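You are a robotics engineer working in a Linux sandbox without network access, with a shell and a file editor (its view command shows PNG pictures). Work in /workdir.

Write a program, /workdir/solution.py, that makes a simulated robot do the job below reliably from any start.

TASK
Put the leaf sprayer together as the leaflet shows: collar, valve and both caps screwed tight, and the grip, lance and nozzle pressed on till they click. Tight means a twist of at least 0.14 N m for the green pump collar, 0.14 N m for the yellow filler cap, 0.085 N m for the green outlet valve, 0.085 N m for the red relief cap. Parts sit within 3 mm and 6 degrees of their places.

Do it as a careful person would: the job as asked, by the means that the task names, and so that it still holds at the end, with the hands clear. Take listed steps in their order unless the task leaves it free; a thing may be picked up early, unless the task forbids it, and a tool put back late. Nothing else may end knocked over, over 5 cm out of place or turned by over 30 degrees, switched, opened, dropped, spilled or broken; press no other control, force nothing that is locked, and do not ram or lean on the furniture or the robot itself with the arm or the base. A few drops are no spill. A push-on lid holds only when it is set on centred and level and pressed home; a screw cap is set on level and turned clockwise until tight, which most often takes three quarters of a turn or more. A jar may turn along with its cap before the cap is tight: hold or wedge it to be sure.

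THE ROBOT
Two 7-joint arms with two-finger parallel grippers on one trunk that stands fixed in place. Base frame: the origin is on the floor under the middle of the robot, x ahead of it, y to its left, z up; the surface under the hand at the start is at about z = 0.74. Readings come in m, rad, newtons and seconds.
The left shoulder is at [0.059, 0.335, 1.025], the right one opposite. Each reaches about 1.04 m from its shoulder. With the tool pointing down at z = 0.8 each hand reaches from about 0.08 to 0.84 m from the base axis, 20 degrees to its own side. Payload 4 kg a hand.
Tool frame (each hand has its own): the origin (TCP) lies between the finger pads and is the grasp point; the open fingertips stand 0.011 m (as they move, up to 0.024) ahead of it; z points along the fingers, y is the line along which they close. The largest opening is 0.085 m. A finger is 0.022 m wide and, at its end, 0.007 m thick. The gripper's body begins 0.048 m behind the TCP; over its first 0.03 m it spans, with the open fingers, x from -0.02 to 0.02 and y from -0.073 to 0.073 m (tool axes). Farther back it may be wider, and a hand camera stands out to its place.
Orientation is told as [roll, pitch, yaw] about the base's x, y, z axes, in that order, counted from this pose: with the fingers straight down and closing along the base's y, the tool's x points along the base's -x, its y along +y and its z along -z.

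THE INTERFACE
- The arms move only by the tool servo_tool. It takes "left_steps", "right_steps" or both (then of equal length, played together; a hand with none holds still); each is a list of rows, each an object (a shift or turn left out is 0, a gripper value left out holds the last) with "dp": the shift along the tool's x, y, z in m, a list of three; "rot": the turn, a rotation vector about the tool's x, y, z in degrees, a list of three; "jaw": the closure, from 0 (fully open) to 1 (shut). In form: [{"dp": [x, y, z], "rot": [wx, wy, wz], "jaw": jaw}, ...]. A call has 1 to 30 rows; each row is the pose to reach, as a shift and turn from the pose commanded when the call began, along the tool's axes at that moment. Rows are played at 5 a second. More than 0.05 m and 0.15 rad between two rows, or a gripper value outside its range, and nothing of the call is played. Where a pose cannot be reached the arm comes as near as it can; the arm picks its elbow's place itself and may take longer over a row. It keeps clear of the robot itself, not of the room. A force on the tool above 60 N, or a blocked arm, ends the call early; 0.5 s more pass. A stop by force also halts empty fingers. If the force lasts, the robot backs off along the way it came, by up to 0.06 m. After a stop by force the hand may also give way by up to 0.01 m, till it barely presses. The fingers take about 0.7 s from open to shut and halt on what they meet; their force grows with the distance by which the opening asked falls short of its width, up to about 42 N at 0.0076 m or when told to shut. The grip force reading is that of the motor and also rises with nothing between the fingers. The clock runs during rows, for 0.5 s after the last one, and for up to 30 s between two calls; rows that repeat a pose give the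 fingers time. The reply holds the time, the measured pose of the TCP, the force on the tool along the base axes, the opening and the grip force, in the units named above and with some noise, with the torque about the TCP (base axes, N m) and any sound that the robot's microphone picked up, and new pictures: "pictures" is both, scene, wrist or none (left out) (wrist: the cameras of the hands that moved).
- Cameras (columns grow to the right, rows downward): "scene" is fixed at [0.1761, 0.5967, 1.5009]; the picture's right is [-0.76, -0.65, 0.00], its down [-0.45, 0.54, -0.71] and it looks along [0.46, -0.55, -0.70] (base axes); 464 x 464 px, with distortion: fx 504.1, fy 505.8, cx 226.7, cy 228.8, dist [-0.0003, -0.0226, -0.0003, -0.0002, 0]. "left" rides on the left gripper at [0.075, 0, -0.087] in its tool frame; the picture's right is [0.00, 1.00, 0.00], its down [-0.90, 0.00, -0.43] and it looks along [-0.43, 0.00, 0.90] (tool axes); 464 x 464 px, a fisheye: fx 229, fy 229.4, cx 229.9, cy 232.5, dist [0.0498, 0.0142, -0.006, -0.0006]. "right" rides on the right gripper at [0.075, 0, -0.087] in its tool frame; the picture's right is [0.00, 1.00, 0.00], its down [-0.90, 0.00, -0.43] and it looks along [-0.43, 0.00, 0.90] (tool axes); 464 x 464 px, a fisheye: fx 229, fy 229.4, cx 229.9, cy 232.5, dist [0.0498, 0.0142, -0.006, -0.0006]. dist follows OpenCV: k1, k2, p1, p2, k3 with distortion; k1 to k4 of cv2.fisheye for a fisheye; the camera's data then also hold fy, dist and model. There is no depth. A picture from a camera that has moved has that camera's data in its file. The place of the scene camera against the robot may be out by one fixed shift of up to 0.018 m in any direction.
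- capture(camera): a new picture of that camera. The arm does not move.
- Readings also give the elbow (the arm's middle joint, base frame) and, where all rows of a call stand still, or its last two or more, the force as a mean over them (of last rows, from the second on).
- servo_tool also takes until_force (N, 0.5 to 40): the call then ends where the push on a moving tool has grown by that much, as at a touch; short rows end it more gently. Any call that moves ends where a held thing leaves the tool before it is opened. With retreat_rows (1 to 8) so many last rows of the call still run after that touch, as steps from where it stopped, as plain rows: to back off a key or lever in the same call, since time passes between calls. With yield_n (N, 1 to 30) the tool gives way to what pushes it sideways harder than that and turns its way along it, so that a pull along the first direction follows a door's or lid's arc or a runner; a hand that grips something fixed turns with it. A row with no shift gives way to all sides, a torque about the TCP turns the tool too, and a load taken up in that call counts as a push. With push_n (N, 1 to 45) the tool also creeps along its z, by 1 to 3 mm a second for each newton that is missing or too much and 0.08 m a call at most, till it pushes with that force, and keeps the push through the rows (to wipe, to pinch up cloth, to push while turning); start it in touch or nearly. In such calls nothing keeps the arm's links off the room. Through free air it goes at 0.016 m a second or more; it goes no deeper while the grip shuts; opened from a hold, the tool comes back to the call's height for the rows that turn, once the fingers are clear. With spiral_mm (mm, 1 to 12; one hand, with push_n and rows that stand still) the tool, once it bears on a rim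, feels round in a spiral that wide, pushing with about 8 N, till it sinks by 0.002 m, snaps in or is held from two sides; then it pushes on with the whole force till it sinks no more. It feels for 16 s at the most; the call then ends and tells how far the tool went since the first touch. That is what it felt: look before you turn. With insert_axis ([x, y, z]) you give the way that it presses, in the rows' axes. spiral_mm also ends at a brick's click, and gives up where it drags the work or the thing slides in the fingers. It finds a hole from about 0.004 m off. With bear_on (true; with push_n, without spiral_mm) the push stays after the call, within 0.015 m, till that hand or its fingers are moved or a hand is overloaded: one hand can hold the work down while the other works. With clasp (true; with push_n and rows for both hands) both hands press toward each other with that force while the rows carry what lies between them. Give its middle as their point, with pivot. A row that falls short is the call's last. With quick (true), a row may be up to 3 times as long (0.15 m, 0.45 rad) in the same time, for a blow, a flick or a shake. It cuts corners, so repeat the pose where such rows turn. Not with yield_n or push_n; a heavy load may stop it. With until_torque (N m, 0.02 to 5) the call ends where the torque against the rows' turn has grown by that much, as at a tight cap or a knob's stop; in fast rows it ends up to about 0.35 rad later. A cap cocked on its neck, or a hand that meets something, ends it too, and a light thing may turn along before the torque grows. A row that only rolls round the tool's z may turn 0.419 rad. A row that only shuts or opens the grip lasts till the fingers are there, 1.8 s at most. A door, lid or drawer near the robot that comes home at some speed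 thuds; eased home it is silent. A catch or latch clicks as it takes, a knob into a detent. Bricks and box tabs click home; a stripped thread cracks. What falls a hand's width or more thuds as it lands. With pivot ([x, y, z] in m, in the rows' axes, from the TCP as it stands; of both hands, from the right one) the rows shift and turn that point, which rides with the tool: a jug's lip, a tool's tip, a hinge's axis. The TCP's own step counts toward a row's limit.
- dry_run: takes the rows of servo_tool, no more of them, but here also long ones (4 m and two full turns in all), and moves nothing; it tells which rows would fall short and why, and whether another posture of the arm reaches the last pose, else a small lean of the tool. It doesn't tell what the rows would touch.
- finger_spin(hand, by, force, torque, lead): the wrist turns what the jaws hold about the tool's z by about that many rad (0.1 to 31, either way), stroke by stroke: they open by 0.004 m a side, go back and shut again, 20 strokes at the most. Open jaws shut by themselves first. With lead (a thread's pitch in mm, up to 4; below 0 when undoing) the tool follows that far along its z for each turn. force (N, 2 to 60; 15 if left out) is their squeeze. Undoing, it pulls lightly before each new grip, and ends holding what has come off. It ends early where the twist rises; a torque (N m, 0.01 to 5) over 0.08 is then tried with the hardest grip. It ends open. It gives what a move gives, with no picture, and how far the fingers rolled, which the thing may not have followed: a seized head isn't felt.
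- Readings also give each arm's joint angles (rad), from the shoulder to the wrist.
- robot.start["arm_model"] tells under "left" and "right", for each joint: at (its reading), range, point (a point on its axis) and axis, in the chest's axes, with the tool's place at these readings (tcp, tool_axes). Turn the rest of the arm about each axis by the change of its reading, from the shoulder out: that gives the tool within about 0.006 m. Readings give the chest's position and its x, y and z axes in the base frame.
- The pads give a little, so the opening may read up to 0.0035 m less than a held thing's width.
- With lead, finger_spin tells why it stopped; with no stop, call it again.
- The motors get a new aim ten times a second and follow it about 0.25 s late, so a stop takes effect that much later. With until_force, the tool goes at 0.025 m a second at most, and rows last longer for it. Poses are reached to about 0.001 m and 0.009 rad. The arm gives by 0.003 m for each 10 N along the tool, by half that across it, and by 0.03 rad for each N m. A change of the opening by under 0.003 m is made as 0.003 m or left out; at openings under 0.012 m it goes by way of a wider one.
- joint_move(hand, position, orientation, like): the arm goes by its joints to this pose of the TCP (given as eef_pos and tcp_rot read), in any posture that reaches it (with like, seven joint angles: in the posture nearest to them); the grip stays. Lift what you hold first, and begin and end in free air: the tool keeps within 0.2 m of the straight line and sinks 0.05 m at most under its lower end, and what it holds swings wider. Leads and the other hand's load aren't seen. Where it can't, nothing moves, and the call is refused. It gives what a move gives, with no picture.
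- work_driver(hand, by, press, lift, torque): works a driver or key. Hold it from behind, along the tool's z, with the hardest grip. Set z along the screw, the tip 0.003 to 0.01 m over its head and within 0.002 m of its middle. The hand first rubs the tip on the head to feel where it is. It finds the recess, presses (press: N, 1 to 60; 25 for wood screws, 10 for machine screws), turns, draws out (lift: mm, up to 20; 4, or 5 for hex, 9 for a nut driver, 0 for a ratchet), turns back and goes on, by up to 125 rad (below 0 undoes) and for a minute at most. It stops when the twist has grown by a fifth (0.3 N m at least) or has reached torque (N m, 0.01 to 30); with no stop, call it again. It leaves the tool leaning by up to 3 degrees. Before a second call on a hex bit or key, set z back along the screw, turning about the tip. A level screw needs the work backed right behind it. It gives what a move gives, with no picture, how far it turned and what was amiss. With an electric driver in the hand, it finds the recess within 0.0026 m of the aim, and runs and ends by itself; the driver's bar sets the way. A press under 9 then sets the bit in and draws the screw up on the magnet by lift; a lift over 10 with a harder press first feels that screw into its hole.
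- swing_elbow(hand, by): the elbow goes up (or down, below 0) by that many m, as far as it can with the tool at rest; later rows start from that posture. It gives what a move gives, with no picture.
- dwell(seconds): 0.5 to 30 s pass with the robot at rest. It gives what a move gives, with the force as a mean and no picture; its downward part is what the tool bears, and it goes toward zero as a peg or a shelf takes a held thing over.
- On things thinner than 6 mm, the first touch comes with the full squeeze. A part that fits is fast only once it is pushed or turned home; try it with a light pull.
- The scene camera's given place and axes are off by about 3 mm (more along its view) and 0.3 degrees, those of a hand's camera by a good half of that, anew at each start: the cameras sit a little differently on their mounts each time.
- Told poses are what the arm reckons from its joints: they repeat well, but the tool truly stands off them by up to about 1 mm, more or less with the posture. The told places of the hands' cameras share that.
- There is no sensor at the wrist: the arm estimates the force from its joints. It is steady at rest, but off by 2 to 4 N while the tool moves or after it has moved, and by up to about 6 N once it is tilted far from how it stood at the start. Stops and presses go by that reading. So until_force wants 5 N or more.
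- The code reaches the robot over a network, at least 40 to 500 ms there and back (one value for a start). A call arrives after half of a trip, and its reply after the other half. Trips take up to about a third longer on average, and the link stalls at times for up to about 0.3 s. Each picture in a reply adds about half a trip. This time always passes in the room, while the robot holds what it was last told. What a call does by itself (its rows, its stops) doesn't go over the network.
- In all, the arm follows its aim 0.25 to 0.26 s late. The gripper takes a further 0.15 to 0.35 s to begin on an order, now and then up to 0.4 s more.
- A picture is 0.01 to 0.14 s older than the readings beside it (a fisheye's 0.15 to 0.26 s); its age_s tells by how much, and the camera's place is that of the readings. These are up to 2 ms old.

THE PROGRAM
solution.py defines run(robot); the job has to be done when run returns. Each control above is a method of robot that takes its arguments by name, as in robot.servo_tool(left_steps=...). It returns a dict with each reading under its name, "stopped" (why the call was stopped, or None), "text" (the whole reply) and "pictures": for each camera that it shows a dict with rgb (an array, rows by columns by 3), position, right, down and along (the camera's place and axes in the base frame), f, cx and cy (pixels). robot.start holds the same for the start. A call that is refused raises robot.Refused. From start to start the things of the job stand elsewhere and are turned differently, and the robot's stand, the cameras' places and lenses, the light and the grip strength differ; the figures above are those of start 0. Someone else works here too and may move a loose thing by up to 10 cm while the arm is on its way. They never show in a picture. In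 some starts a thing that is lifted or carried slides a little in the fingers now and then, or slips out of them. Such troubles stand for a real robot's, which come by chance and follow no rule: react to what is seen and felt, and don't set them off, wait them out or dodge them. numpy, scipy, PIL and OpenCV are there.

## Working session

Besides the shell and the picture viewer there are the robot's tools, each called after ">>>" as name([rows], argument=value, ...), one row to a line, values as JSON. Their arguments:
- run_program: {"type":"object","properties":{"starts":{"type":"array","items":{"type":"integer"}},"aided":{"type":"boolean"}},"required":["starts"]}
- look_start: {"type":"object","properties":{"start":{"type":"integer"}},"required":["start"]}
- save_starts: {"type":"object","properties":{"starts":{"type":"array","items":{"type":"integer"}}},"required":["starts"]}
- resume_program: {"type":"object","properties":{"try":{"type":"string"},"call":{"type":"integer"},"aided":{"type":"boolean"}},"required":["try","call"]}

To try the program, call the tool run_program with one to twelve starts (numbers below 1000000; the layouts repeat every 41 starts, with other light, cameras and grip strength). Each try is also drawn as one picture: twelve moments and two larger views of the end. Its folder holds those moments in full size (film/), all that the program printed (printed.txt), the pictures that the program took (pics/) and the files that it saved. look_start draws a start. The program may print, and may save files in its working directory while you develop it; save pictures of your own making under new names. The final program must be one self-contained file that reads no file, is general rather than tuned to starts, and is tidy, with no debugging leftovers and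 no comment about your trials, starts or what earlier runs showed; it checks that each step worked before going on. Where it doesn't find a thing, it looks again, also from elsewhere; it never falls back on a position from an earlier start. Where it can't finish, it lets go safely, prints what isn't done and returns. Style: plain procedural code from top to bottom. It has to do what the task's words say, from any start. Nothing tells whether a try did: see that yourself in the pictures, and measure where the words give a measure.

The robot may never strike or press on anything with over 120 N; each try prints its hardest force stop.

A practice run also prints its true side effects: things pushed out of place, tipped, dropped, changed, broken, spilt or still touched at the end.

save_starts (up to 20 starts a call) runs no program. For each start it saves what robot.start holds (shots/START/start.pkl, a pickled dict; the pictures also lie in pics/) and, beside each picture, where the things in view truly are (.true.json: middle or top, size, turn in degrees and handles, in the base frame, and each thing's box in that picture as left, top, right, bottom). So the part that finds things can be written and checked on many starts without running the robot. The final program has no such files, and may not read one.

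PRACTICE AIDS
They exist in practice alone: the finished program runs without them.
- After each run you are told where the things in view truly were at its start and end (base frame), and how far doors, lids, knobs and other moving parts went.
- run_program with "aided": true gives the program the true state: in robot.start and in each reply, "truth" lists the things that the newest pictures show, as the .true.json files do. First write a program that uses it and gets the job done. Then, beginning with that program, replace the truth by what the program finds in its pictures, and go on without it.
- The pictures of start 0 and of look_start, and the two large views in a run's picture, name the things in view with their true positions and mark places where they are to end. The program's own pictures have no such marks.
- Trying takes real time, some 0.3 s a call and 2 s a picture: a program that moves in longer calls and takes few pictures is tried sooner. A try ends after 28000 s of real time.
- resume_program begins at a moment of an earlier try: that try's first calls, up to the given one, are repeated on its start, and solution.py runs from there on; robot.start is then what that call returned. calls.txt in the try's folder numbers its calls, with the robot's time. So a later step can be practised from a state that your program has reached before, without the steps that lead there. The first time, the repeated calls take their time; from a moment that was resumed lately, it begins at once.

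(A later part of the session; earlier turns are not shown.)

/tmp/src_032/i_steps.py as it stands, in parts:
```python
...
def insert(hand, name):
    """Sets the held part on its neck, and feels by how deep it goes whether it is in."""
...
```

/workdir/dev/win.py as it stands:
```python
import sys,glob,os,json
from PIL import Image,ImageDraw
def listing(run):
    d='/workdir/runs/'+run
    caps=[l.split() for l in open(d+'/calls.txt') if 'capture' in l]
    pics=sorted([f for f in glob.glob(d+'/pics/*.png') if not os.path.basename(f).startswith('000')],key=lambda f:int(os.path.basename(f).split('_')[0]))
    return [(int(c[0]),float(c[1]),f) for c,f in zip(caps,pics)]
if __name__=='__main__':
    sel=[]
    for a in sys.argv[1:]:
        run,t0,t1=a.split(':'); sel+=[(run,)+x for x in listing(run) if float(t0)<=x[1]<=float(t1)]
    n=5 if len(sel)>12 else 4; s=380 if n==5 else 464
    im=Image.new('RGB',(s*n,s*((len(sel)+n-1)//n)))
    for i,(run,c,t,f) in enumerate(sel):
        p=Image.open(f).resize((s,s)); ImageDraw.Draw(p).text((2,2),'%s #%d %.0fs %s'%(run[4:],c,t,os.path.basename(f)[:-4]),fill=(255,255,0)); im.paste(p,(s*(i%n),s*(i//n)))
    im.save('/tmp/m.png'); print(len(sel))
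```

View /tmp/m1.png

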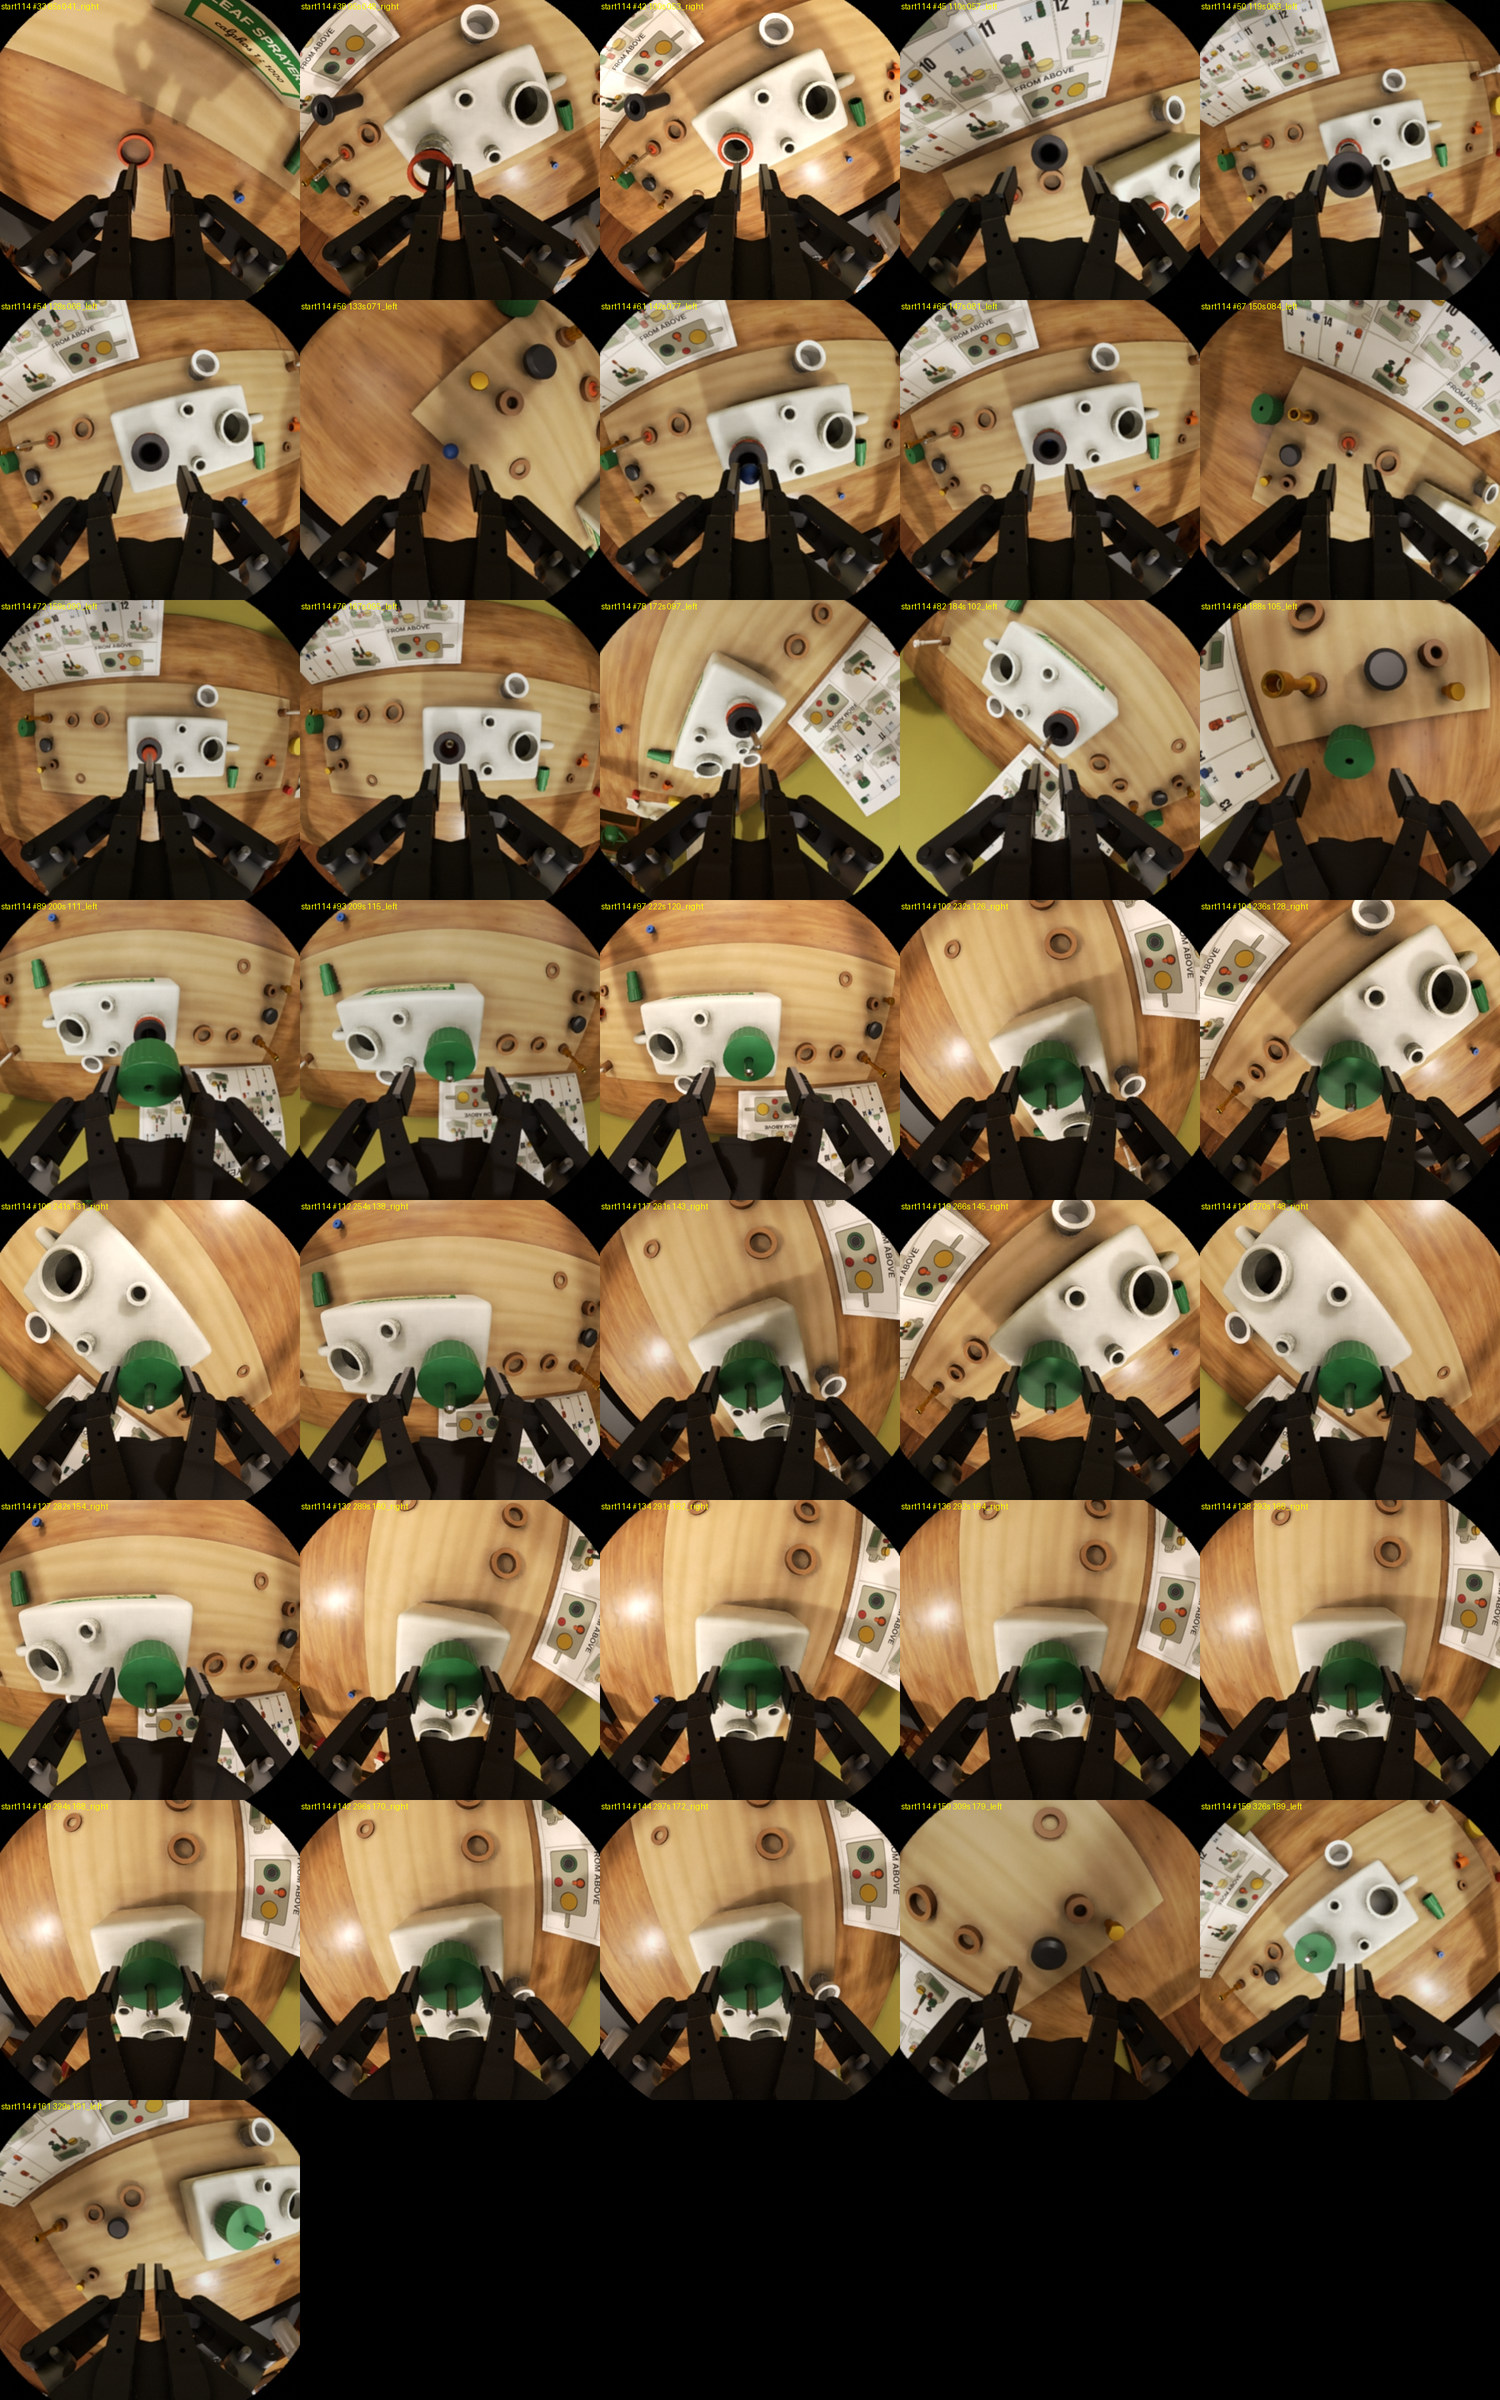

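```bash
cd /workdir; python dev/win.py 032_start118:335:520; python - <<'E'
from PIL import Image
im=Image.open('/tmp/m.png'); print(im.size); im.resize((im.width*3//4,im.height*3//4)).save('/tmp/m.png')
E
sed -n 140,175p runs/032_start118/calls.txt | tr '\n' ';'
```

```text
21
(1900, 1900)
140 347.7 s servo_tool;141 348.2 s capture;142 350.0 s servo_tool;143 350.6 s capture;144 352.3 s servo_tool;145 352.9 s capture;146 354.6 s servo_tool;147 355.1 s capture;148 356.9 s servo_tool;149 357.4 s capture;150 359.3 s servo_tool;151 360.9 s servo_tool;152 362.5 s servo_tool;153 396.1 s servo_tool;154 396.6 s capture;155 400.1 s servo_tool;156 402.5 s servo_tool;157 404.3 s servo_tool;158 408.2 s servo_tool;159 408.7 s capture;160 413.4 s servo_tool;161 415.7 s servo_tool;162 417.7 s servo_tool;163 419.7 s servo_tool;164 421.3 s servo_tool;165 423.0 s servo_tool;166 427.6 s servo_tool;167 428.0 s capture;168 431.5 s servo_tool;169 433.3 s servo_tool;170 435.2 s servo_tool;171 437.0 s servo_tool;172 441.0 s servo_tool;173 441.5 s capture;174 444.9 s servo_tool;175 445.5 s capture;
```

View /tmp/m.png

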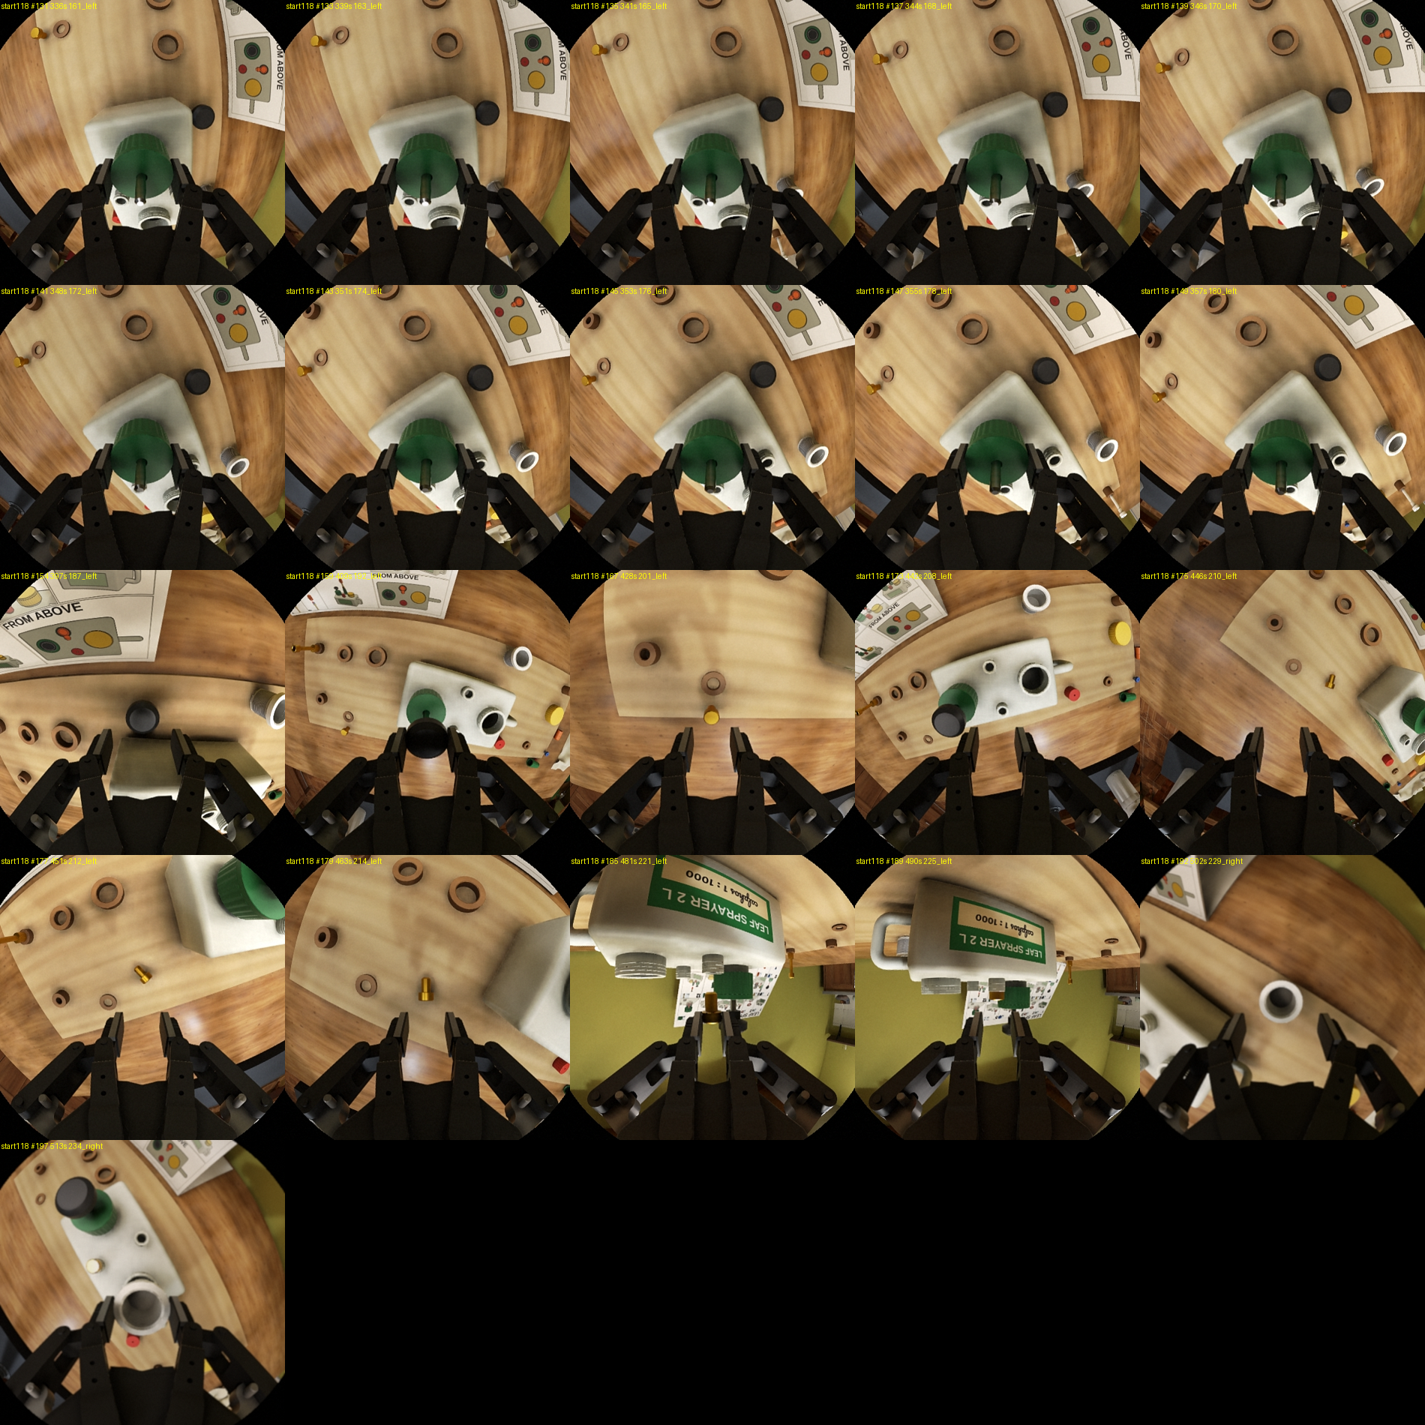

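>>> run_program(starts=[125,126,127,128,129,130,131,132,133,134,135,136])

```text
start 125: the program ran to its end; ended at 894 s after 522 calls; force stops 0; side effects: none; picture: runs/033_start125/film.png
truly, at the start (base frame, m): pump seal middle [0.443, 0.003, 0.744], turned 103.0 degrees; pump barrel middle [0.667, 0.485, 0.788], turned 115.0 degrees; valve ball middle [0.467, 0.293, 0.749], turned -147.0 degrees; pump plunger middle [0.72, 0.31, 0.803], turned -90.0 degrees; filler strainer middle [0.805, 0.005, 0.775], turned -177.0 degrees; dip tube middle [0.76, -0.3, 0.802], turned -90.0 degrees; nozzle filter middle [0.439, -0.08, 0.749], turned -57.0 degrees; relief poppet middle [0.515, 0.42, 0.763], turned 23.0 degrees; green pump collar middle [0.63, 0.279, 0.765], turned 20.0 degrees; black pump grip middle [0.668, 0.185, 0.763], turned 6.0 degrees; yellow filler cap middle [0.683, -0.337, 0.762], turned -58.0 degrees; green outlet valve middle [0.489, -0.176, 0.757], turned -148.0 degrees; brass lance middle [0.73, 0.39, 0.793], turned -90.0 degrees; orange nozzle middle [0.644, -0.16, 0.759], turned 155.0 degrees; red relief cap middle [0.513, -0.28, 0.763], turned -96.0 degrees; sprayer tank middle [0.66, 0.025, 0.81], turned -90.0 degrees
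truly, at the end (base frame, m): green pump collar middle [0.665, 0.104, 0.87], turned -15.0 degrees; black pump grip middle [0.665, 0.103, 0.918], turned 2.0 degrees; yellow filler cap middle [0.629, -0.008, 0.863], turned -7.0 degrees; brass lance middle [0.682, 0.038, 0.94], turned -130.0 degrees; orange nozzle middle [0.675, 0.04, 0.991], turned -107.0 degrees; red relief cap middle [0.613, 0.06, 0.863], turned -38.0 degrees; muslin middle [0.596, -0.544, 0.757], its own corners [[0.703, -0.48, 0.741], [0.662, -0.585, 0.741], [0.623, -0.685, 0.761], [0.449, -0.472, 0.741]], 38% lying open
Trouble: the nozzle lies otherwise than it seemed
The sprayer is put together.

start 126: the program ran to its end; ended at 1042 s after 511 calls; force stops 0; side effects: none; picture: runs/033_start126/film.png
truly, at the start (base frame, m): pump seal middle [0.499, 0.139, 0.75], turned 147.0 degrees; pump barrel middle [0.781, 0.391, 0.797], turned 12.0 degrees; valve ball middle [0.527, 0.33, 0.758], turned -6.0 degrees; pump plunger middle [0.72, 0.26, 0.803], turned -90.0 degrees; filler strainer middle [0.771, -0.01, 0.775], turned 162.0 degrees; dip tube middle [0.76, -0.35, 0.802], turned -90.0 degrees; nozzle filter middle [0.489, -0.355, 0.749], turned -90.0 degrees; relief poppet middle [0.553, 0.394, 0.763], turned -17.0 degrees; green pump collar middle [0.634, 0.152, 0.765], turned 154.0 degrees; black pump grip middle [0.784, 0.122, 0.763], turned -146.0 degrees; yellow filler cap middle [0.663, -0.409, 0.761], turned -1.0 degrees; green outlet valve middle [0.484, -0.268, 0.753], turned 153.0 degrees; brass lance middle [0.73, 0.34, 0.793], turned -90.0 degrees; orange nozzle middle [0.605, -0.327, 0.759], turned 155.0 degrees; red relief cap middle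 [0.57, -0.414, 0.754], turned 104.0 degrees; sprayer tank middle [0.66, -0.025, 0.81], turned -90.0 degrees
truly, at the end (base frame, m): nozzle filter middle [0.689, -0.014, 0.983], turned -45.0 degrees; green pump collar middle [0.673, 0.052, 0.87], turned 133.0 degrees; black pump grip middle [0.674, 0.052, 0.918], turned -161.0 degrees; yellow filler cap middle [0.637, -0.06, 0.863], turned 56.0 degrees; green outlet valve middle [0.687, -0.013, 0.878], turned -112.0 degrees; brass lance middle [0.689, -0.014, 0.94], turned -113.0 degrees; orange nozzle middle [0.683, -0.012, 0.991], turned -108.0 degrees; red relief cap middle [0.621, 0.008, 0.863], turned 102.0 degrees; muslin middle [0.597, -0.593, 0.757], its own corners [[0.703, -0.529, 0.741], [0.662, -0.635, 0.741], [0.624, -0.735, 0.761], [0.45, -0.522, 0.741]], 38% lying open
Trouble: the nozzle lies otherwise than it seemed
The sprayer is put together.

start 127: the program ran to its end; ended at 932 s after 504 calls; force stops 0; side effects: none; picture: runs/033_start127/film.png
truly, at the start (base frame, m): pump seal middle [0.465, -0.087, 0.753], turned -158.0 degrees; pump barrel middle [0.67, 0.13, 0.797], turned -90.0 degrees; valve ball middle [0.466, 0.278, 0.758], turned -168.0 degrees; pump plunger middle [0.67, 0.21, 0.803], turned -90.0 degrees; filler strainer middle [0.735, -0.301, 0.775], turned -45.0 degrees; dip tube middle [0.71, -0.4, 0.802], turned -90.0 degrees; nozzle filter middle [0.494, -0.315, 0.758], turned 61.0 degrees; relief poppet middle [0.408, 0.169, 0.754], turned -30.0 degrees; green pump collar middle [0.607, 0.323, 0.765], turned -135.0 degrees; black pump grip middle [0.62, 0.244, 0.763], turned -174.0 degrees; yellow filler cap middle [0.613,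 -0.304, 0.762], turned -36.0 degrees; green outlet valve middle [0.477, -0.172, 0.762], turned 10.0 degrees; brass lance middle [0.68, 0.29, 0.793], turned -90.0 degrees; orange nozzle middle [0.634, -0.484, 0.75], turned -65.0 degrees; red relief cap middle [0.507, -0.227, 0.763], turned 30.0 degrees; sprayer tank middle [0.61, -0.075, 0.81], turned -90.0 degrees
truly, at the end (base frame, m): green pump collar middle [0.632, 0.004, 0.87], turned 129.0 degrees; black pump grip middle [0.631, 0.004, 0.918], turned 108.0 degrees; yellow filler cap middle [0.596, -0.109, 0.863], turned -22.0 degrees; green outlet valve middle [0.647, -0.06, 0.878], turned -153.0 degrees; brass lance middle [0.649, -0.063, 0.94], turned -138.0 degrees; orange nozzle middle [0.642, -0.061, 0.991], turned -107.0 degrees; red relief cap middle [0.58, -0.041, 0.863], turned 91.0 degrees; muslin middle [0.547, -0.643, 0.757], its own corners [[0.653, -0.579, 0.741], [0.612, -0.685, 0.741], [0.574, -0.785, 0.761], [0.4, -0.572, 0.741]], 38% lying open
Trouble: the nozzle lies otherwise than it seemed
The sprayer is put together.

start 128: the program ran to its end; ended at 1134 s after 515 calls; force stops 0; side effects: none; picture: runs/033_start128/film.png
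truly, at the start (base frame, m): pump seal middle [0.558, -0.045, 0.753], turned 153.0 degrees; pump barrel middle [0.664, 0.342, 0.797], turned 82.0 degrees; valve ball middle [0.484, 0.173, 0.749], turned -86.0 degrees; pump plunger middle [0.72, 0.21, 0.803], turned -90.0 degrees; filler strainer middle [0.885, -0.191, 0.766], turned 82.0 degrees; dip tube middle [0.76, -0.4, 0.802], turned -90.0 degrees; nozzle filter middle [0.547, -0.189, 0.758], turned 139.0 degrees; relief poppet middle [0.56, 0.333, 0.763], turned 50.0 degrees; green pump collar middle [0.662, 0.154, 0.765], turned 95.0 degrees; black pump grip middle [0.783, 0.226, 0.763], turned -97.0 degrees; yellow filler cap middle [0.62, -0.407, 0.762], turned -161.0 degrees; green outlet valve middle [0.485, -0.333, 0.753], turned -2.0 degrees; brass lance middle [0.73, 0.29, 0.793], turned -90.0 degrees; orange nozzle middle [0.663, -0.252, 0.759], turned 157.0 degrees; red relief cap middle [0.523, -0.485, 0.754], turned 166.0 degrees; sprayer tank middle [0.66, -0.075, 0.81], turned -90.0 degrees
truly, at the end (base frame, m): pump plunger middle [0.683, 0.01, 0.861], turned 83.0 degrees; green pump collar middle [0.683, 0.01, 0.87], turned 50.0 degrees; black pump grip middle [0.683, 0.009, 0.918], turned -125.0 degrees; yellow filler cap middle [0.649, -0.103, 0.863], turned -164.0 degrees; green outlet valve middle [0.699, -0.055, 0.878], turned -112.0 degrees; brass lance middle [0.701, -0.056, 0.94], turned -115.0 degrees; orange nozzle middle [0.694, -0.054, 0.991], turned -107.0 degrees; red relief cap middle [0.632, -0.035, 0.863], turned 164.0 degrees; muslin middle [0.597, -0.643, 0.757], its own corners [[0.703, -0.579, 0.741], [0.662, -0.685, 0.741], [0.624, -0.785, 0.761], [0.45, -0.572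, 0.741]], 38% lying open
The sprayer is put together.

start 129: the program ran to its end; ended at 992 s after 479 calls; force stops 0; side effects: none; picture: runs/033_start129/film.png
truly, at the start (base frame, m): pump seal middle [0.468, 0.112, 0.753], turned -15.0 degrees; pump barrel middle [0.67, 0.13, 0.797], turned -90.0 degrees; valve ball middle [0.534, 0.159, 0.758], turned 82.0 degrees; pump plunger middle [0.67, 0.21, 0.803], turned -90.0 degrees; filler strainer middle [0.711, -0.316, 0.775], turned -117.0 degrees; dip tube middle [0.71, -0.4, 0.802], turned -90.0 degrees; nozzle filter middle [0.437, -0.275, 0.749], turned -152.0 degrees; relief poppet middle [0.461, 0.308, 0.763], turned 98.0 degrees; green pump collar middle [0.615, 0.305, 0.765], turned -21.0 degrees; black pump grip middle [0.584, 0.22, 0.763], turned 31.0 degrees; yellow filler cap middle [0.631, -0.496, 0.754], turned 108.0 degrees; green outlet valve middle [0.428, -0.404, 0.753], turned -43.0 degrees; brass lance middle [0.68, 0.29, 0.793], turned -90.0 degrees; orange nozzle middle [0.627, -0.401, 0.759], turned 78.0 degrees; red relief cap middle [0.488, -0.406, 0.763], turned -62.0 degrees; sprayer tank middle [0.61, -0.075, 0.81], turned -90.0 degrees
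truly, at the end (base frame, m): green pump collar middle [0.628, 0.008, 0.87], turned -44.0 degrees; black pump grip middle [0.627, 0.01, 0.918], turned -37.0 degrees; yellow filler cap middle [0.596, -0.105, 0.863], turned 169.0 degrees; orange nozzle middle [0.64, -0.055, 0.991], turned -105.0 degrees; red relief cap middle [0.578, -0.038, 0.863], turned -28.0 degrees; muslin middle [0.547, -0.643, 0.757], its own corners [[0.653, -0.579, 0.741], [0.612, -0.685, 0.741], [0.574, -0.785, 0.761], [0.4, -0.572, 0.741]], 38% lying open
Trouble: the red cap is not where it was
The sprayer is put together.

start 130: the program ran to its end; ended at 2144 s after 918 calls; force stops 0; side effects: none; picture: runs/033_start130/film.png
truly, at the start (base frame, m): pump seal middle [0.492, -0.034, 0.744], turned -158.0 degrees; pump barrel middle [0.691, 0.247, 0.797], turned 22.0 degrees; valve ball middle [0.471, 0.18, 0.749], turned -118.0 degrees; pump plunger middle [0.77, 0.21, 0.803], turned -90.0 degrees; filler strainer middle [0.767, -0.316, 0.775], turned -170.0 degrees; dip tube middle [0.81, -0.4, 0.802], turned -90.0 degrees; nozzle filter middle [0.511, -0.156, 0.749], turned -175.0 degrees; relief poppet middle [0.606, 0.223, 0.763], turned 43.0 degrees; green pump collar middle [0.7, 0.132, 0.765], turned 104.0 degrees; black pump grip middle [0.713, 0.404, 0.755], turned -91.0 degrees; yellow filler cap middle [0.739, -0.418, 0.762], turned -112.0 degrees; green outlet valve middle [0.586, -0.317, 0.763], turned -106.0 degrees; brass lance middle [0.78, 0.29, 0.793], turned -90.0 degrees; orange nozzle middle [0.741, -0.503, 0.75], turned -80.0 degrees; red relief cap middle [0.538, -0.234, 0.754], turned -90.0 degrees; sprayer tank middle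 [0.71, -0.075, 0.81], turned -90.0 degrees
truly, at the end (base frame, m): nozzle filter middle [0.743, -0.052, 0.983], turned -116.0 degrees; green pump collar middle [0.725, 0.014, 0.87], turned 101.0 degrees; black pump grip middle [0.726, 0.013, 0.918], turned -179.0 degrees; yellow filler cap middle [0.691, -0.099, 0.863], turned -115.0 degrees; green outlet valve middle [0.741, -0.05, 0.878], turned -147.0 degrees; orange nozzle middle [0.423, 0.107, 0.75], turned -141.0 degrees; red relief cap middle [0.674, -0.031, 0.863], turned -44.0 degrees; muslin middle [0.646, -0.644, 0.757], its own corners [[0.753, -0.58, 0.741], [0.712, -0.685, 0.741], [0.673, -0.785, 0.761], [0.499, -0.572, 0.741]], 38% lying open
Trouble: the collar is not where it was
Trouble: the nozzle lies otherwise than it seemed
Trouble: the right hand was stopped on its way
Trouble: no grasp suits the nozzle
Trouble: no grasp suits the nozzle
Trouble: no grasp suits the nozzle
Trouble: no grasp suits the nozzle
Trouble: no grasp suits the nozzle
Trouble: no grasp suits the nozzle
Trouble: no grasp suits the nozzle
Not done: nozzle

start 131: the program ran to its end; ended at 1000 s after 465 calls; force stops 0; side effects: none; picture: runs/033_start131/film.png
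truly, at the start (base frame, m): pump seal middle [0.485, -0.036, 0.753], turned -127.0 degrees; pump barrel middle [0.692, 0.342, 0.797], turned -107.0 degrees; valve ball middle [0.473, 0.294, 0.758], turned 75.0 degrees; pump plunger middle [0.67, 0.21, 0.803], turned -90.0 degrees; filler strainer middle [0.701, -0.518, 0.762], turned -6.0 degrees; dip tube middle [0.71, -0.4, 0.802], turned -90.0 degrees; nozzle filter middle [0.44, -0.252, 0.749], turned -166.0 degrees; relief poppet middle [0.447, 0.219, 0.754], turned 18.0 degrees; green pump collar middle [0.593, 0.216, 0.765], turned -104.0 degrees; black pump grip middle [0.573, 0.106, 0.763], turned 170.0 degrees; yellow filler cap middle [0.624, -0.382, 0.762], turned 2.0 degrees; green outlet valve middle [0.493, -0.475, 0.753], turned 105.0 degrees; brass lance middle [0.68, 0.29, 0.793], turned -90.0 degrees; orange nozzle middle [0.634, -0.467, 0.754], turned -96.0 degrees; red relief cap middle [0.549, -0.269, 0.763], turned -138.0 degrees; sprayer tank middle [0.61, -0.075, 0.81], turned -90.0 degrees
truly, at the end (base frame, m): nozzle filter middle [0.641, -0.059, 0.983], turned -127.0 degrees; green pump collar middle [0.624, 0.008, 0.87], turned -148.0 degrees; black pump grip middle [0.626, 0.008, 0.918], turned 165.0 degrees; yellow filler cap middle [0.588, -0.105, 0.863], turned 50.0 degrees; green outlet valve middle [0.638, -0.058, 0.878], turned -108.0 degrees; brass lance middle [0.641, -0.059, 0.94], turned -108.0 degrees; orange nozzle middle [0.634, -0.057, 0.991], turned -110.0 degrees; red relief cap middle [0.572, -0.036, 0.863], turned -139.0 degrees; muslin middle [0.546, -0.644, 0.757], its own corners [[0.653, -0.58, 0.741], [0.612, -0.685, 0.741], [0.573, -0.785, 0.761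], [0.399, -0.572, 0.741]], 38% lying open
The sprayer is put together.

start 132: the program ran to its end; ended at 851 s after 473 calls; force stops 0; side effects: none; picture: runs/033_start132/film.png
truly, at the start (base frame, m): pump seal middle [0.467, 0.122, 0.753], turned 162.0 degrees; pump barrel middle [0.663, 0.451, 0.757], turned 4.0 degrees; valve ball middle [0.323, 0.206, 0.749], turned 166.0 degrees; pump plunger middle [0.67, 0.26, 0.803], turned -90.0 degrees; filler strainer middle [0.784, -0.248, 0.766], turned 80.0 degrees; dip tube middle [0.71, -0.35, 0.802], turned -90.0 degrees; nozzle filter middle [0.509, -0.337, 0.758], turned -73.0 degrees; relief poppet middle [0.385, 0.23, 0.754], turned -90.0 degrees; green pump collar middle [0.723, 0.017, 0.765], turned -123.0 degrees; black pump grip middle [0.586, 0.211, 0.763], turned 40.0 degrees; yellow filler cap middle [0.626, -0.29, 0.762], turned 83.0 degrees; green outlet valve middle [0.43, -0.146, 0.753], turned -21.0 degrees; brass lance middle [0.68, 0.34, 0.793], turned -90.0 degrees; orange nozzle middle [0.622, -0.377, 0.759], turned -90.0 degrees; red relief cap middle [0.439, -0.275, 0.755], turned 92.0 degrees; sprayer tank middle [0.61, -0.025, 0.81], turned -90.0 degrees
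truly, at the end (base frame, m): pump plunger middle [0.62, 0.05, 0.861], turned -168.0 degrees; green pump collar middle [0.62, 0.051, 0.87], turned -112.0 degrees; black pump grip middle [0.62, 0.049, 0.918], turned 5.0 degrees; yellow filler cap middle [0.579, -0.06, 0.863], turned 111.0 degrees; green outlet valve middle [0.631, -0.016, 0.878], turned -97.0 degrees; brass lance middle [0.633, -0.016, 0.94], turned -146.0 degrees; orange nozzle middle [0.627, -0.014, 0.991], turned -109.0 degrees; red relief cap middle [0.566, 0.009, 0.863], turned -128.0 degrees; muslin middle [0.547, -0.593, 0.757], its own corners [[0.653, -0.529, 0.741], [0.612, -0.635, 0.741], [0.574, -0.735, 0.761], [0.4, -0.522, 0.741]], 38% lying open
The sprayer is put together.

start 133: the program ran to its end; ended at 865 s after 472 calls; force stops 0; side effects: none; picture: runs/033_start133/film.png
truly, at the start (base frame, m): pump seal middle [0.452, 0.062, 0.75], turned -114.0 degrees; pump barrel middle [0.56, 0.403, 0.758], turned -163.0 degrees; valve ball middle [0.502, 0.235, 0.758], turned 14.0 degrees; pump plunger middle [0.67, 0.21, 0.803], turned -90.0 degrees; filler strainer middle [0.808, -0.439, 0.766], turned 147.0 degrees; dip tube middle [0.71, -0.4, 0.802], turned -90.0 degrees; nozzle filter middle [0.552, -0.381, 0.758], turned 96.0 degrees; relief poppet middle [0.543, 0.329, 0.763], turned -81.0 degrees; green pump collar middle [0.573, 0.23, 0.765], turned -147.0 degrees; black pump grip middle [0.585, 0.12, 0.763], turned -90.0 degrees; yellow filler cap middle [0.63, -0.35, 0.762], turned -90.0 degrees; green outlet valve middle [0.475, -0.183, 0.762], turned 140.0 degrees; brass lance middle [0.68, 0.29, 0.793], turned -90.0 degrees;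 orange nozzle middle [0.639, -0.252, 0.759], turned 40.0 degrees; red relief cap middle [0.51, -0.485, 0.754], turned 8.0 degrees; sprayer tank middle [0.61, -0.075, 0.81], turned -90.0 degrees
truly, at the end (base frame, m): nozzle filter middle [0.629, -0.067, 0.983], turned 120.0 degrees; green pump collar middle [0.615, -0.001, 0.87], turned 161.0 degrees; black pump grip middle [0.617, -0.001, 0.918], turned -115.0 degrees; yellow filler cap middle [0.575, -0.111, 0.863], turned -80.0 degrees; green outlet valve middle [0.627, -0.067, 0.878], turned -95.0 degrees; brass lance middle [0.629, -0.067, 0.94], turned -99.0 degrees; orange nozzle middle [0.623, -0.065, 0.99], turned -107.0 degrees; red relief cap middle [0.562, -0.043, 0.863], turned 27.0 degrees; muslin middle [0.547, -0.643, 0.756], its own corners [[0.653, -0.579, 0.741], [0.612, -0.685, 0.741], [0.574, -0.786, 0.759], [0.398, -0.571, 0.741]], 38% lying open
The sprayer is put together.

start 134: the program ran to its end; ended at 866 s after 477 calls; force stops 0; side effects: none; picture: runs/033_start134/film.png
truly, at the start (base frame, m): pump seal middle [0.37, 0.019, 0.744], turned -46.0 degrees; pump barrel middle [0.723, 0.495, 0.788], turned 146.0 degrees; valve ball middle [0.436, 0.317, 0.749], turned -23.0 degrees; pump plunger middle [0.67, 0.31, 0.803], turned -90.0 degrees; filler strainer middle [0.712, -0.201, 0.775], turned 70.0 degrees; dip tube middle [0.71, -0.3, 0.802], turned -90.0 degrees; nozzle filter middle [0.48, -0.242, 0.758], turned -135.0 degrees; relief poppet middle [0.382, 0.256, 0.754], turned 178.0 degrees; green pump collar middle [0.589, 0.457, 0.764], turned 114.0 degrees; black pump grip middle [0.735, 0.102, 0.763], turned 114.0 degrees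; yellow filler cap middle [0.695, -0.397, 0.754], turned 130.0 degrees; green outlet valve middle [0.486, -0.149, 0.762], turned 48.0 degrees; brass lance middle [0.68, 0.39, 0.793], turned -90.0 degrees; orange nozzle middle [0.578, -0.16, 0.766], turned -90.0 degrees; red relief cap middle [0.386, -0.102, 0.754], turned 63.0 degrees; sprayer tank middle [0.61, 0.025, 0.81], turned -90.0 degrees
truly, at the end (base frame, m): nozzle filter middle [0.631, 0.038, 0.983], turned -91.0 degrees; green pump collar middle [0.614, 0.104, 0.87], turned 38.0 degrees; black pump grip middle [0.615, 0.103, 0.918], turned 113.0 degrees; yellow filler cap middle [0.579, -0.008, 0.863], turned 165.0 degrees; green outlet valve middle [0.629, 0.038, 0.878], turned -102.0 degrees; brass lance middle [0.631, 0.038, 0.94], turned -157.0 degrees; orange nozzle middle [0.624, 0.04, 0.991], turned -107.0 degrees; red relief cap middle [0.562, 0.06, 0.863], turned 106.0 degrees; muslin middle [0.547, -0.543, 0.757], its own corners [[0.653, -0.479, 0.741], [0.612, -0.585, 0.741], [0.574, -0.685, 0.761], [0.4, -0.472, 0.741]], 38% lying open
Trouble: the fingers missed the seal
The sprayer is put together.

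start 135: the program ran to its end; ended at 927 s after 488 calls; force stops 0; side effects: none; picture: runs/033_start135/film.png
truly, at the start (base frame, m): pump seal middle [0.515, 0.042, 0.753], turned -88.0 degrees; pump barrel middle [0.65, 0.289, 0.797], turned -80.0 degrees; valve ball middle [0.587, 0.274, 0.758], turned 52.0 degrees; pump plunger middle [0.72, 0.16, 0.803], turned -90.0 degrees; filler strainer middle [0.868, -0.268, 0.763], turned 73.0 degrees; dip tube middle [0.76, -0.45, 0.802], turned -90.0 degrees; nozzle filter middle [0.445, -0.237, 0.749], turned 138.0 degrees; relief poppet middle [0.592, 0.163, 0.763], turned -115.0 degrees; green pump collar middle [0.645, 0.057, 0.765], turned -13.0 degrees; black pump grip middle [0.792, 0.224, 0.763], turned -3.0 degrees; yellow filler cap middle [0.636, -0.382, 0.762], turned 71.0 degrees; green outlet valve middle [0.46, -0.417, 0.753], turned -104.0 degrees; brass lance middle [0.73, 0.24, 0.793], turned -90.0 degrees; orange nozzle middle [0.628, -0.31, 0.766], turned -90.0 degrees; red relief cap middle [0.544, -0.451, 0.763], turned 1.0 degrees; sprayer tank middle [0.66, -0.125, 0.81], turned -90.0 degrees
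truly, at the end (base frame, m): nozzle filter middle [0.687, -0.107, 0.983], turned -177.0 degrees; green pump collar middle [0.666, -0.042, 0.87], turned -15.0 degrees; black pump grip middle [0.668, -0.042, 0.918], turned -42.0 degrees; yellow filler cap middle [0.637, -0.156, 0.863], turned 68.0 degrees; green outlet valve middle [0.684, -0.107, 0.878], turned -88.0 degrees; orange nozzle middle [0.68, -0.105, 0.99], turned -104.0 degrees; red relief cap middle [0.617, -0.089, 0.863], turned 30.0 degrees; muslin middle [0.596, -0.694, 0.757], its own corners [[0.703, -0.63, 0.741], [0.662, -0.735, 0.741], [0.623, -0.835, 0.761], [0.449, -0.622, 0.741]], 38% lying open
The sprayer is put together.

start 136: the program ran to its end; ended at 1036 s after 495 calls; force stops 0; side effects: none; picture: runs/033_start136/film.png
truly, at the start (base frame, m): pump seal middle [0.497, -0.085, 0.749], turned 97.0 degrees; pump barrel middle [0.775, -0.061, 0.797], turned -27.0 degrees; valve ball middle [0.466, 0.101, 0.749], turned -176.0 degrees; pump plunger middle [0.72, 0.16, 0.803], turned -90.0 degrees; filler strainer middle [0.862, -0.293, 0.763], turned 75.0 degrees; dip tube middle [0.76, -0.45, 0.802], turned -90.0 degrees; nozzle filter middle [0.567, -0.252, 0.758], turned -70.0 degrees; relief poppet middle [0.585, 0.16, 0.763], turned -75.0 degrees; green pump collar middle [0.674, 0.259, 0.765], turned -72.0 degrees; black pump grip middle [0.687, 0.089, 0.764], turned 53.0 degrees; yellow filler cap middle [0.68, -0.293, 0.762], turned 0.0 degrees; green outlet valve middle [0.489, -0.315, 0.758], turned -50.0 degrees; brass lance middle [0.73, 0.24, 0.793], turned -90.0 degrees; orange nozzle middle [0.68, -0.485, 0.759], turned -146.0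 degrees; red relief cap middle [0.459, -0.263, 0.754], turned -158.0 degrees; sprayer tank middle [0.66, -0.125, 0.81], turned -90.0 degrees
truly, at the end (base frame, m): nozzle filter middle [0.694, -0.115, 0.983], turned -92.0 degrees; green pump collar middle [0.679, -0.048, 0.87], turned -147.0 degrees; black pump grip middle [0.678, -0.048, 0.918], turned 23.0 degrees; yellow filler cap middle [0.641, -0.16, 0.863], turned -8.0 degrees; green outlet valve middle [0.697, -0.115, 0.878], turned 71.0 degrees; brass lance middle [0.694, -0.115, 0.94], turned -94.0 degrees; orange nozzle middle [0.688, -0.112, 0.991], turned -109.0 degrees; red relief cap middle [0.626, -0.091, 0.863], turned -160.0 degrees; muslin middle [0.597, -0.693, 0.757], its own corners [[0.703, -0.629, 0.741], [0.662, -0.735, 0.741], [0.624, -0.835, 0.761], [0.45, -0.622, 0.741]], 38% lying open
Trouble: the left hand was stopped on its way
Trouble: the nozzle lies otherwise than it seemed
The sprayer is put together.
```

```bash
cd /workdir; python - <<'E'
import sys; sys.path.insert(0,'dev')
from win import listing
L=listing('033_start130'); print([(c,round(t)) for c,t,f in L if t>780])
E
python dev/win.py 033_start130:850:1180; python - <<'E'
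from PIL import Image
im=Image.open('/tmp/m.png'); print(im.size); im.resize((im.width*3//4,im.height*3//4)).save('/tmp/m.png')
E
```

```text
[(462, 785), (467, 792), (471, 799), (476, 805), (480, 813), (485, 819), (489, 826), (494, 832), (496, 834), (498, 836), (500, 837), (502, 838), (504, 840), (508, 845), (513, 850), (515, 852), (517, 853), (519, 854), (525, 867), (530, 877), (540, 895), (545, 905), (549, 912), (552, 922), (554, 928), (556, 929), (558, 934), (567, 953), (569, 955), (571, 960), (573, 968), (575, 980), (580, 992), (582, 993), (586, 999), (588, 1022), (593, 1031), (597, 1037), (599, 1058), (604, 1068), (608, 1074), (610, 1098), (615, 1107), (619, 1113), (621, 1117), (623, 1118), (625, 1141), (630, 1150), (634, 1156), (636, 1180), (641, 1189), (645, 1195), (647, 1216), (652, 1226), (656, 1232), (659, 1259), (664, 1268), (668, 1274), (671, 1282), (673, 1284), (676, 1311), (681, 1321), (685, 1327), (687, 1347), (692, 1357), (696, 1363), (698, 1386), (703, 1395), (707, 1401), (709, 1418), (714, 1427), (718, 1433), (720, 1439), (722, 1441), (724, 1469), (729, 1479), (733, 1485), (735, 1506), (740, 1515), (744, 1522), (746, 1548), (751, 1557), (755, 1563), (757, 1583), (762, 1592), (766, 1599), (768, 1605), (770, 1606), (772, 1636), (777, 1645), (781, 1651), (783, 1673), (788, 1682), (790, 1684), (794, 1690), (796, 1716), (801, 1726), (805, 1732), (807, 1763), (812, 1772), (816, 1778), (818, 1784), (820, 1785), (822, 1811), (827, 1821), (831, 1827), (833, 1854), (838, 1864), (842, 1870), (844, 1896), (849, 1906), (853, 1912), (855, 1940), (860, 1949), (864, 1956), (866, 1961), (868, 1962), (870, 1990), (875, 2000), (879, 2006), (881, 2034), (886, 2043), (890, 2049), (892, 2072), (897, 2081), (901, 2087), (903, 2116), (908, 2126), (912, 2132), (914, 2137), (916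, 2138)]
36
(1900, 3040)
```

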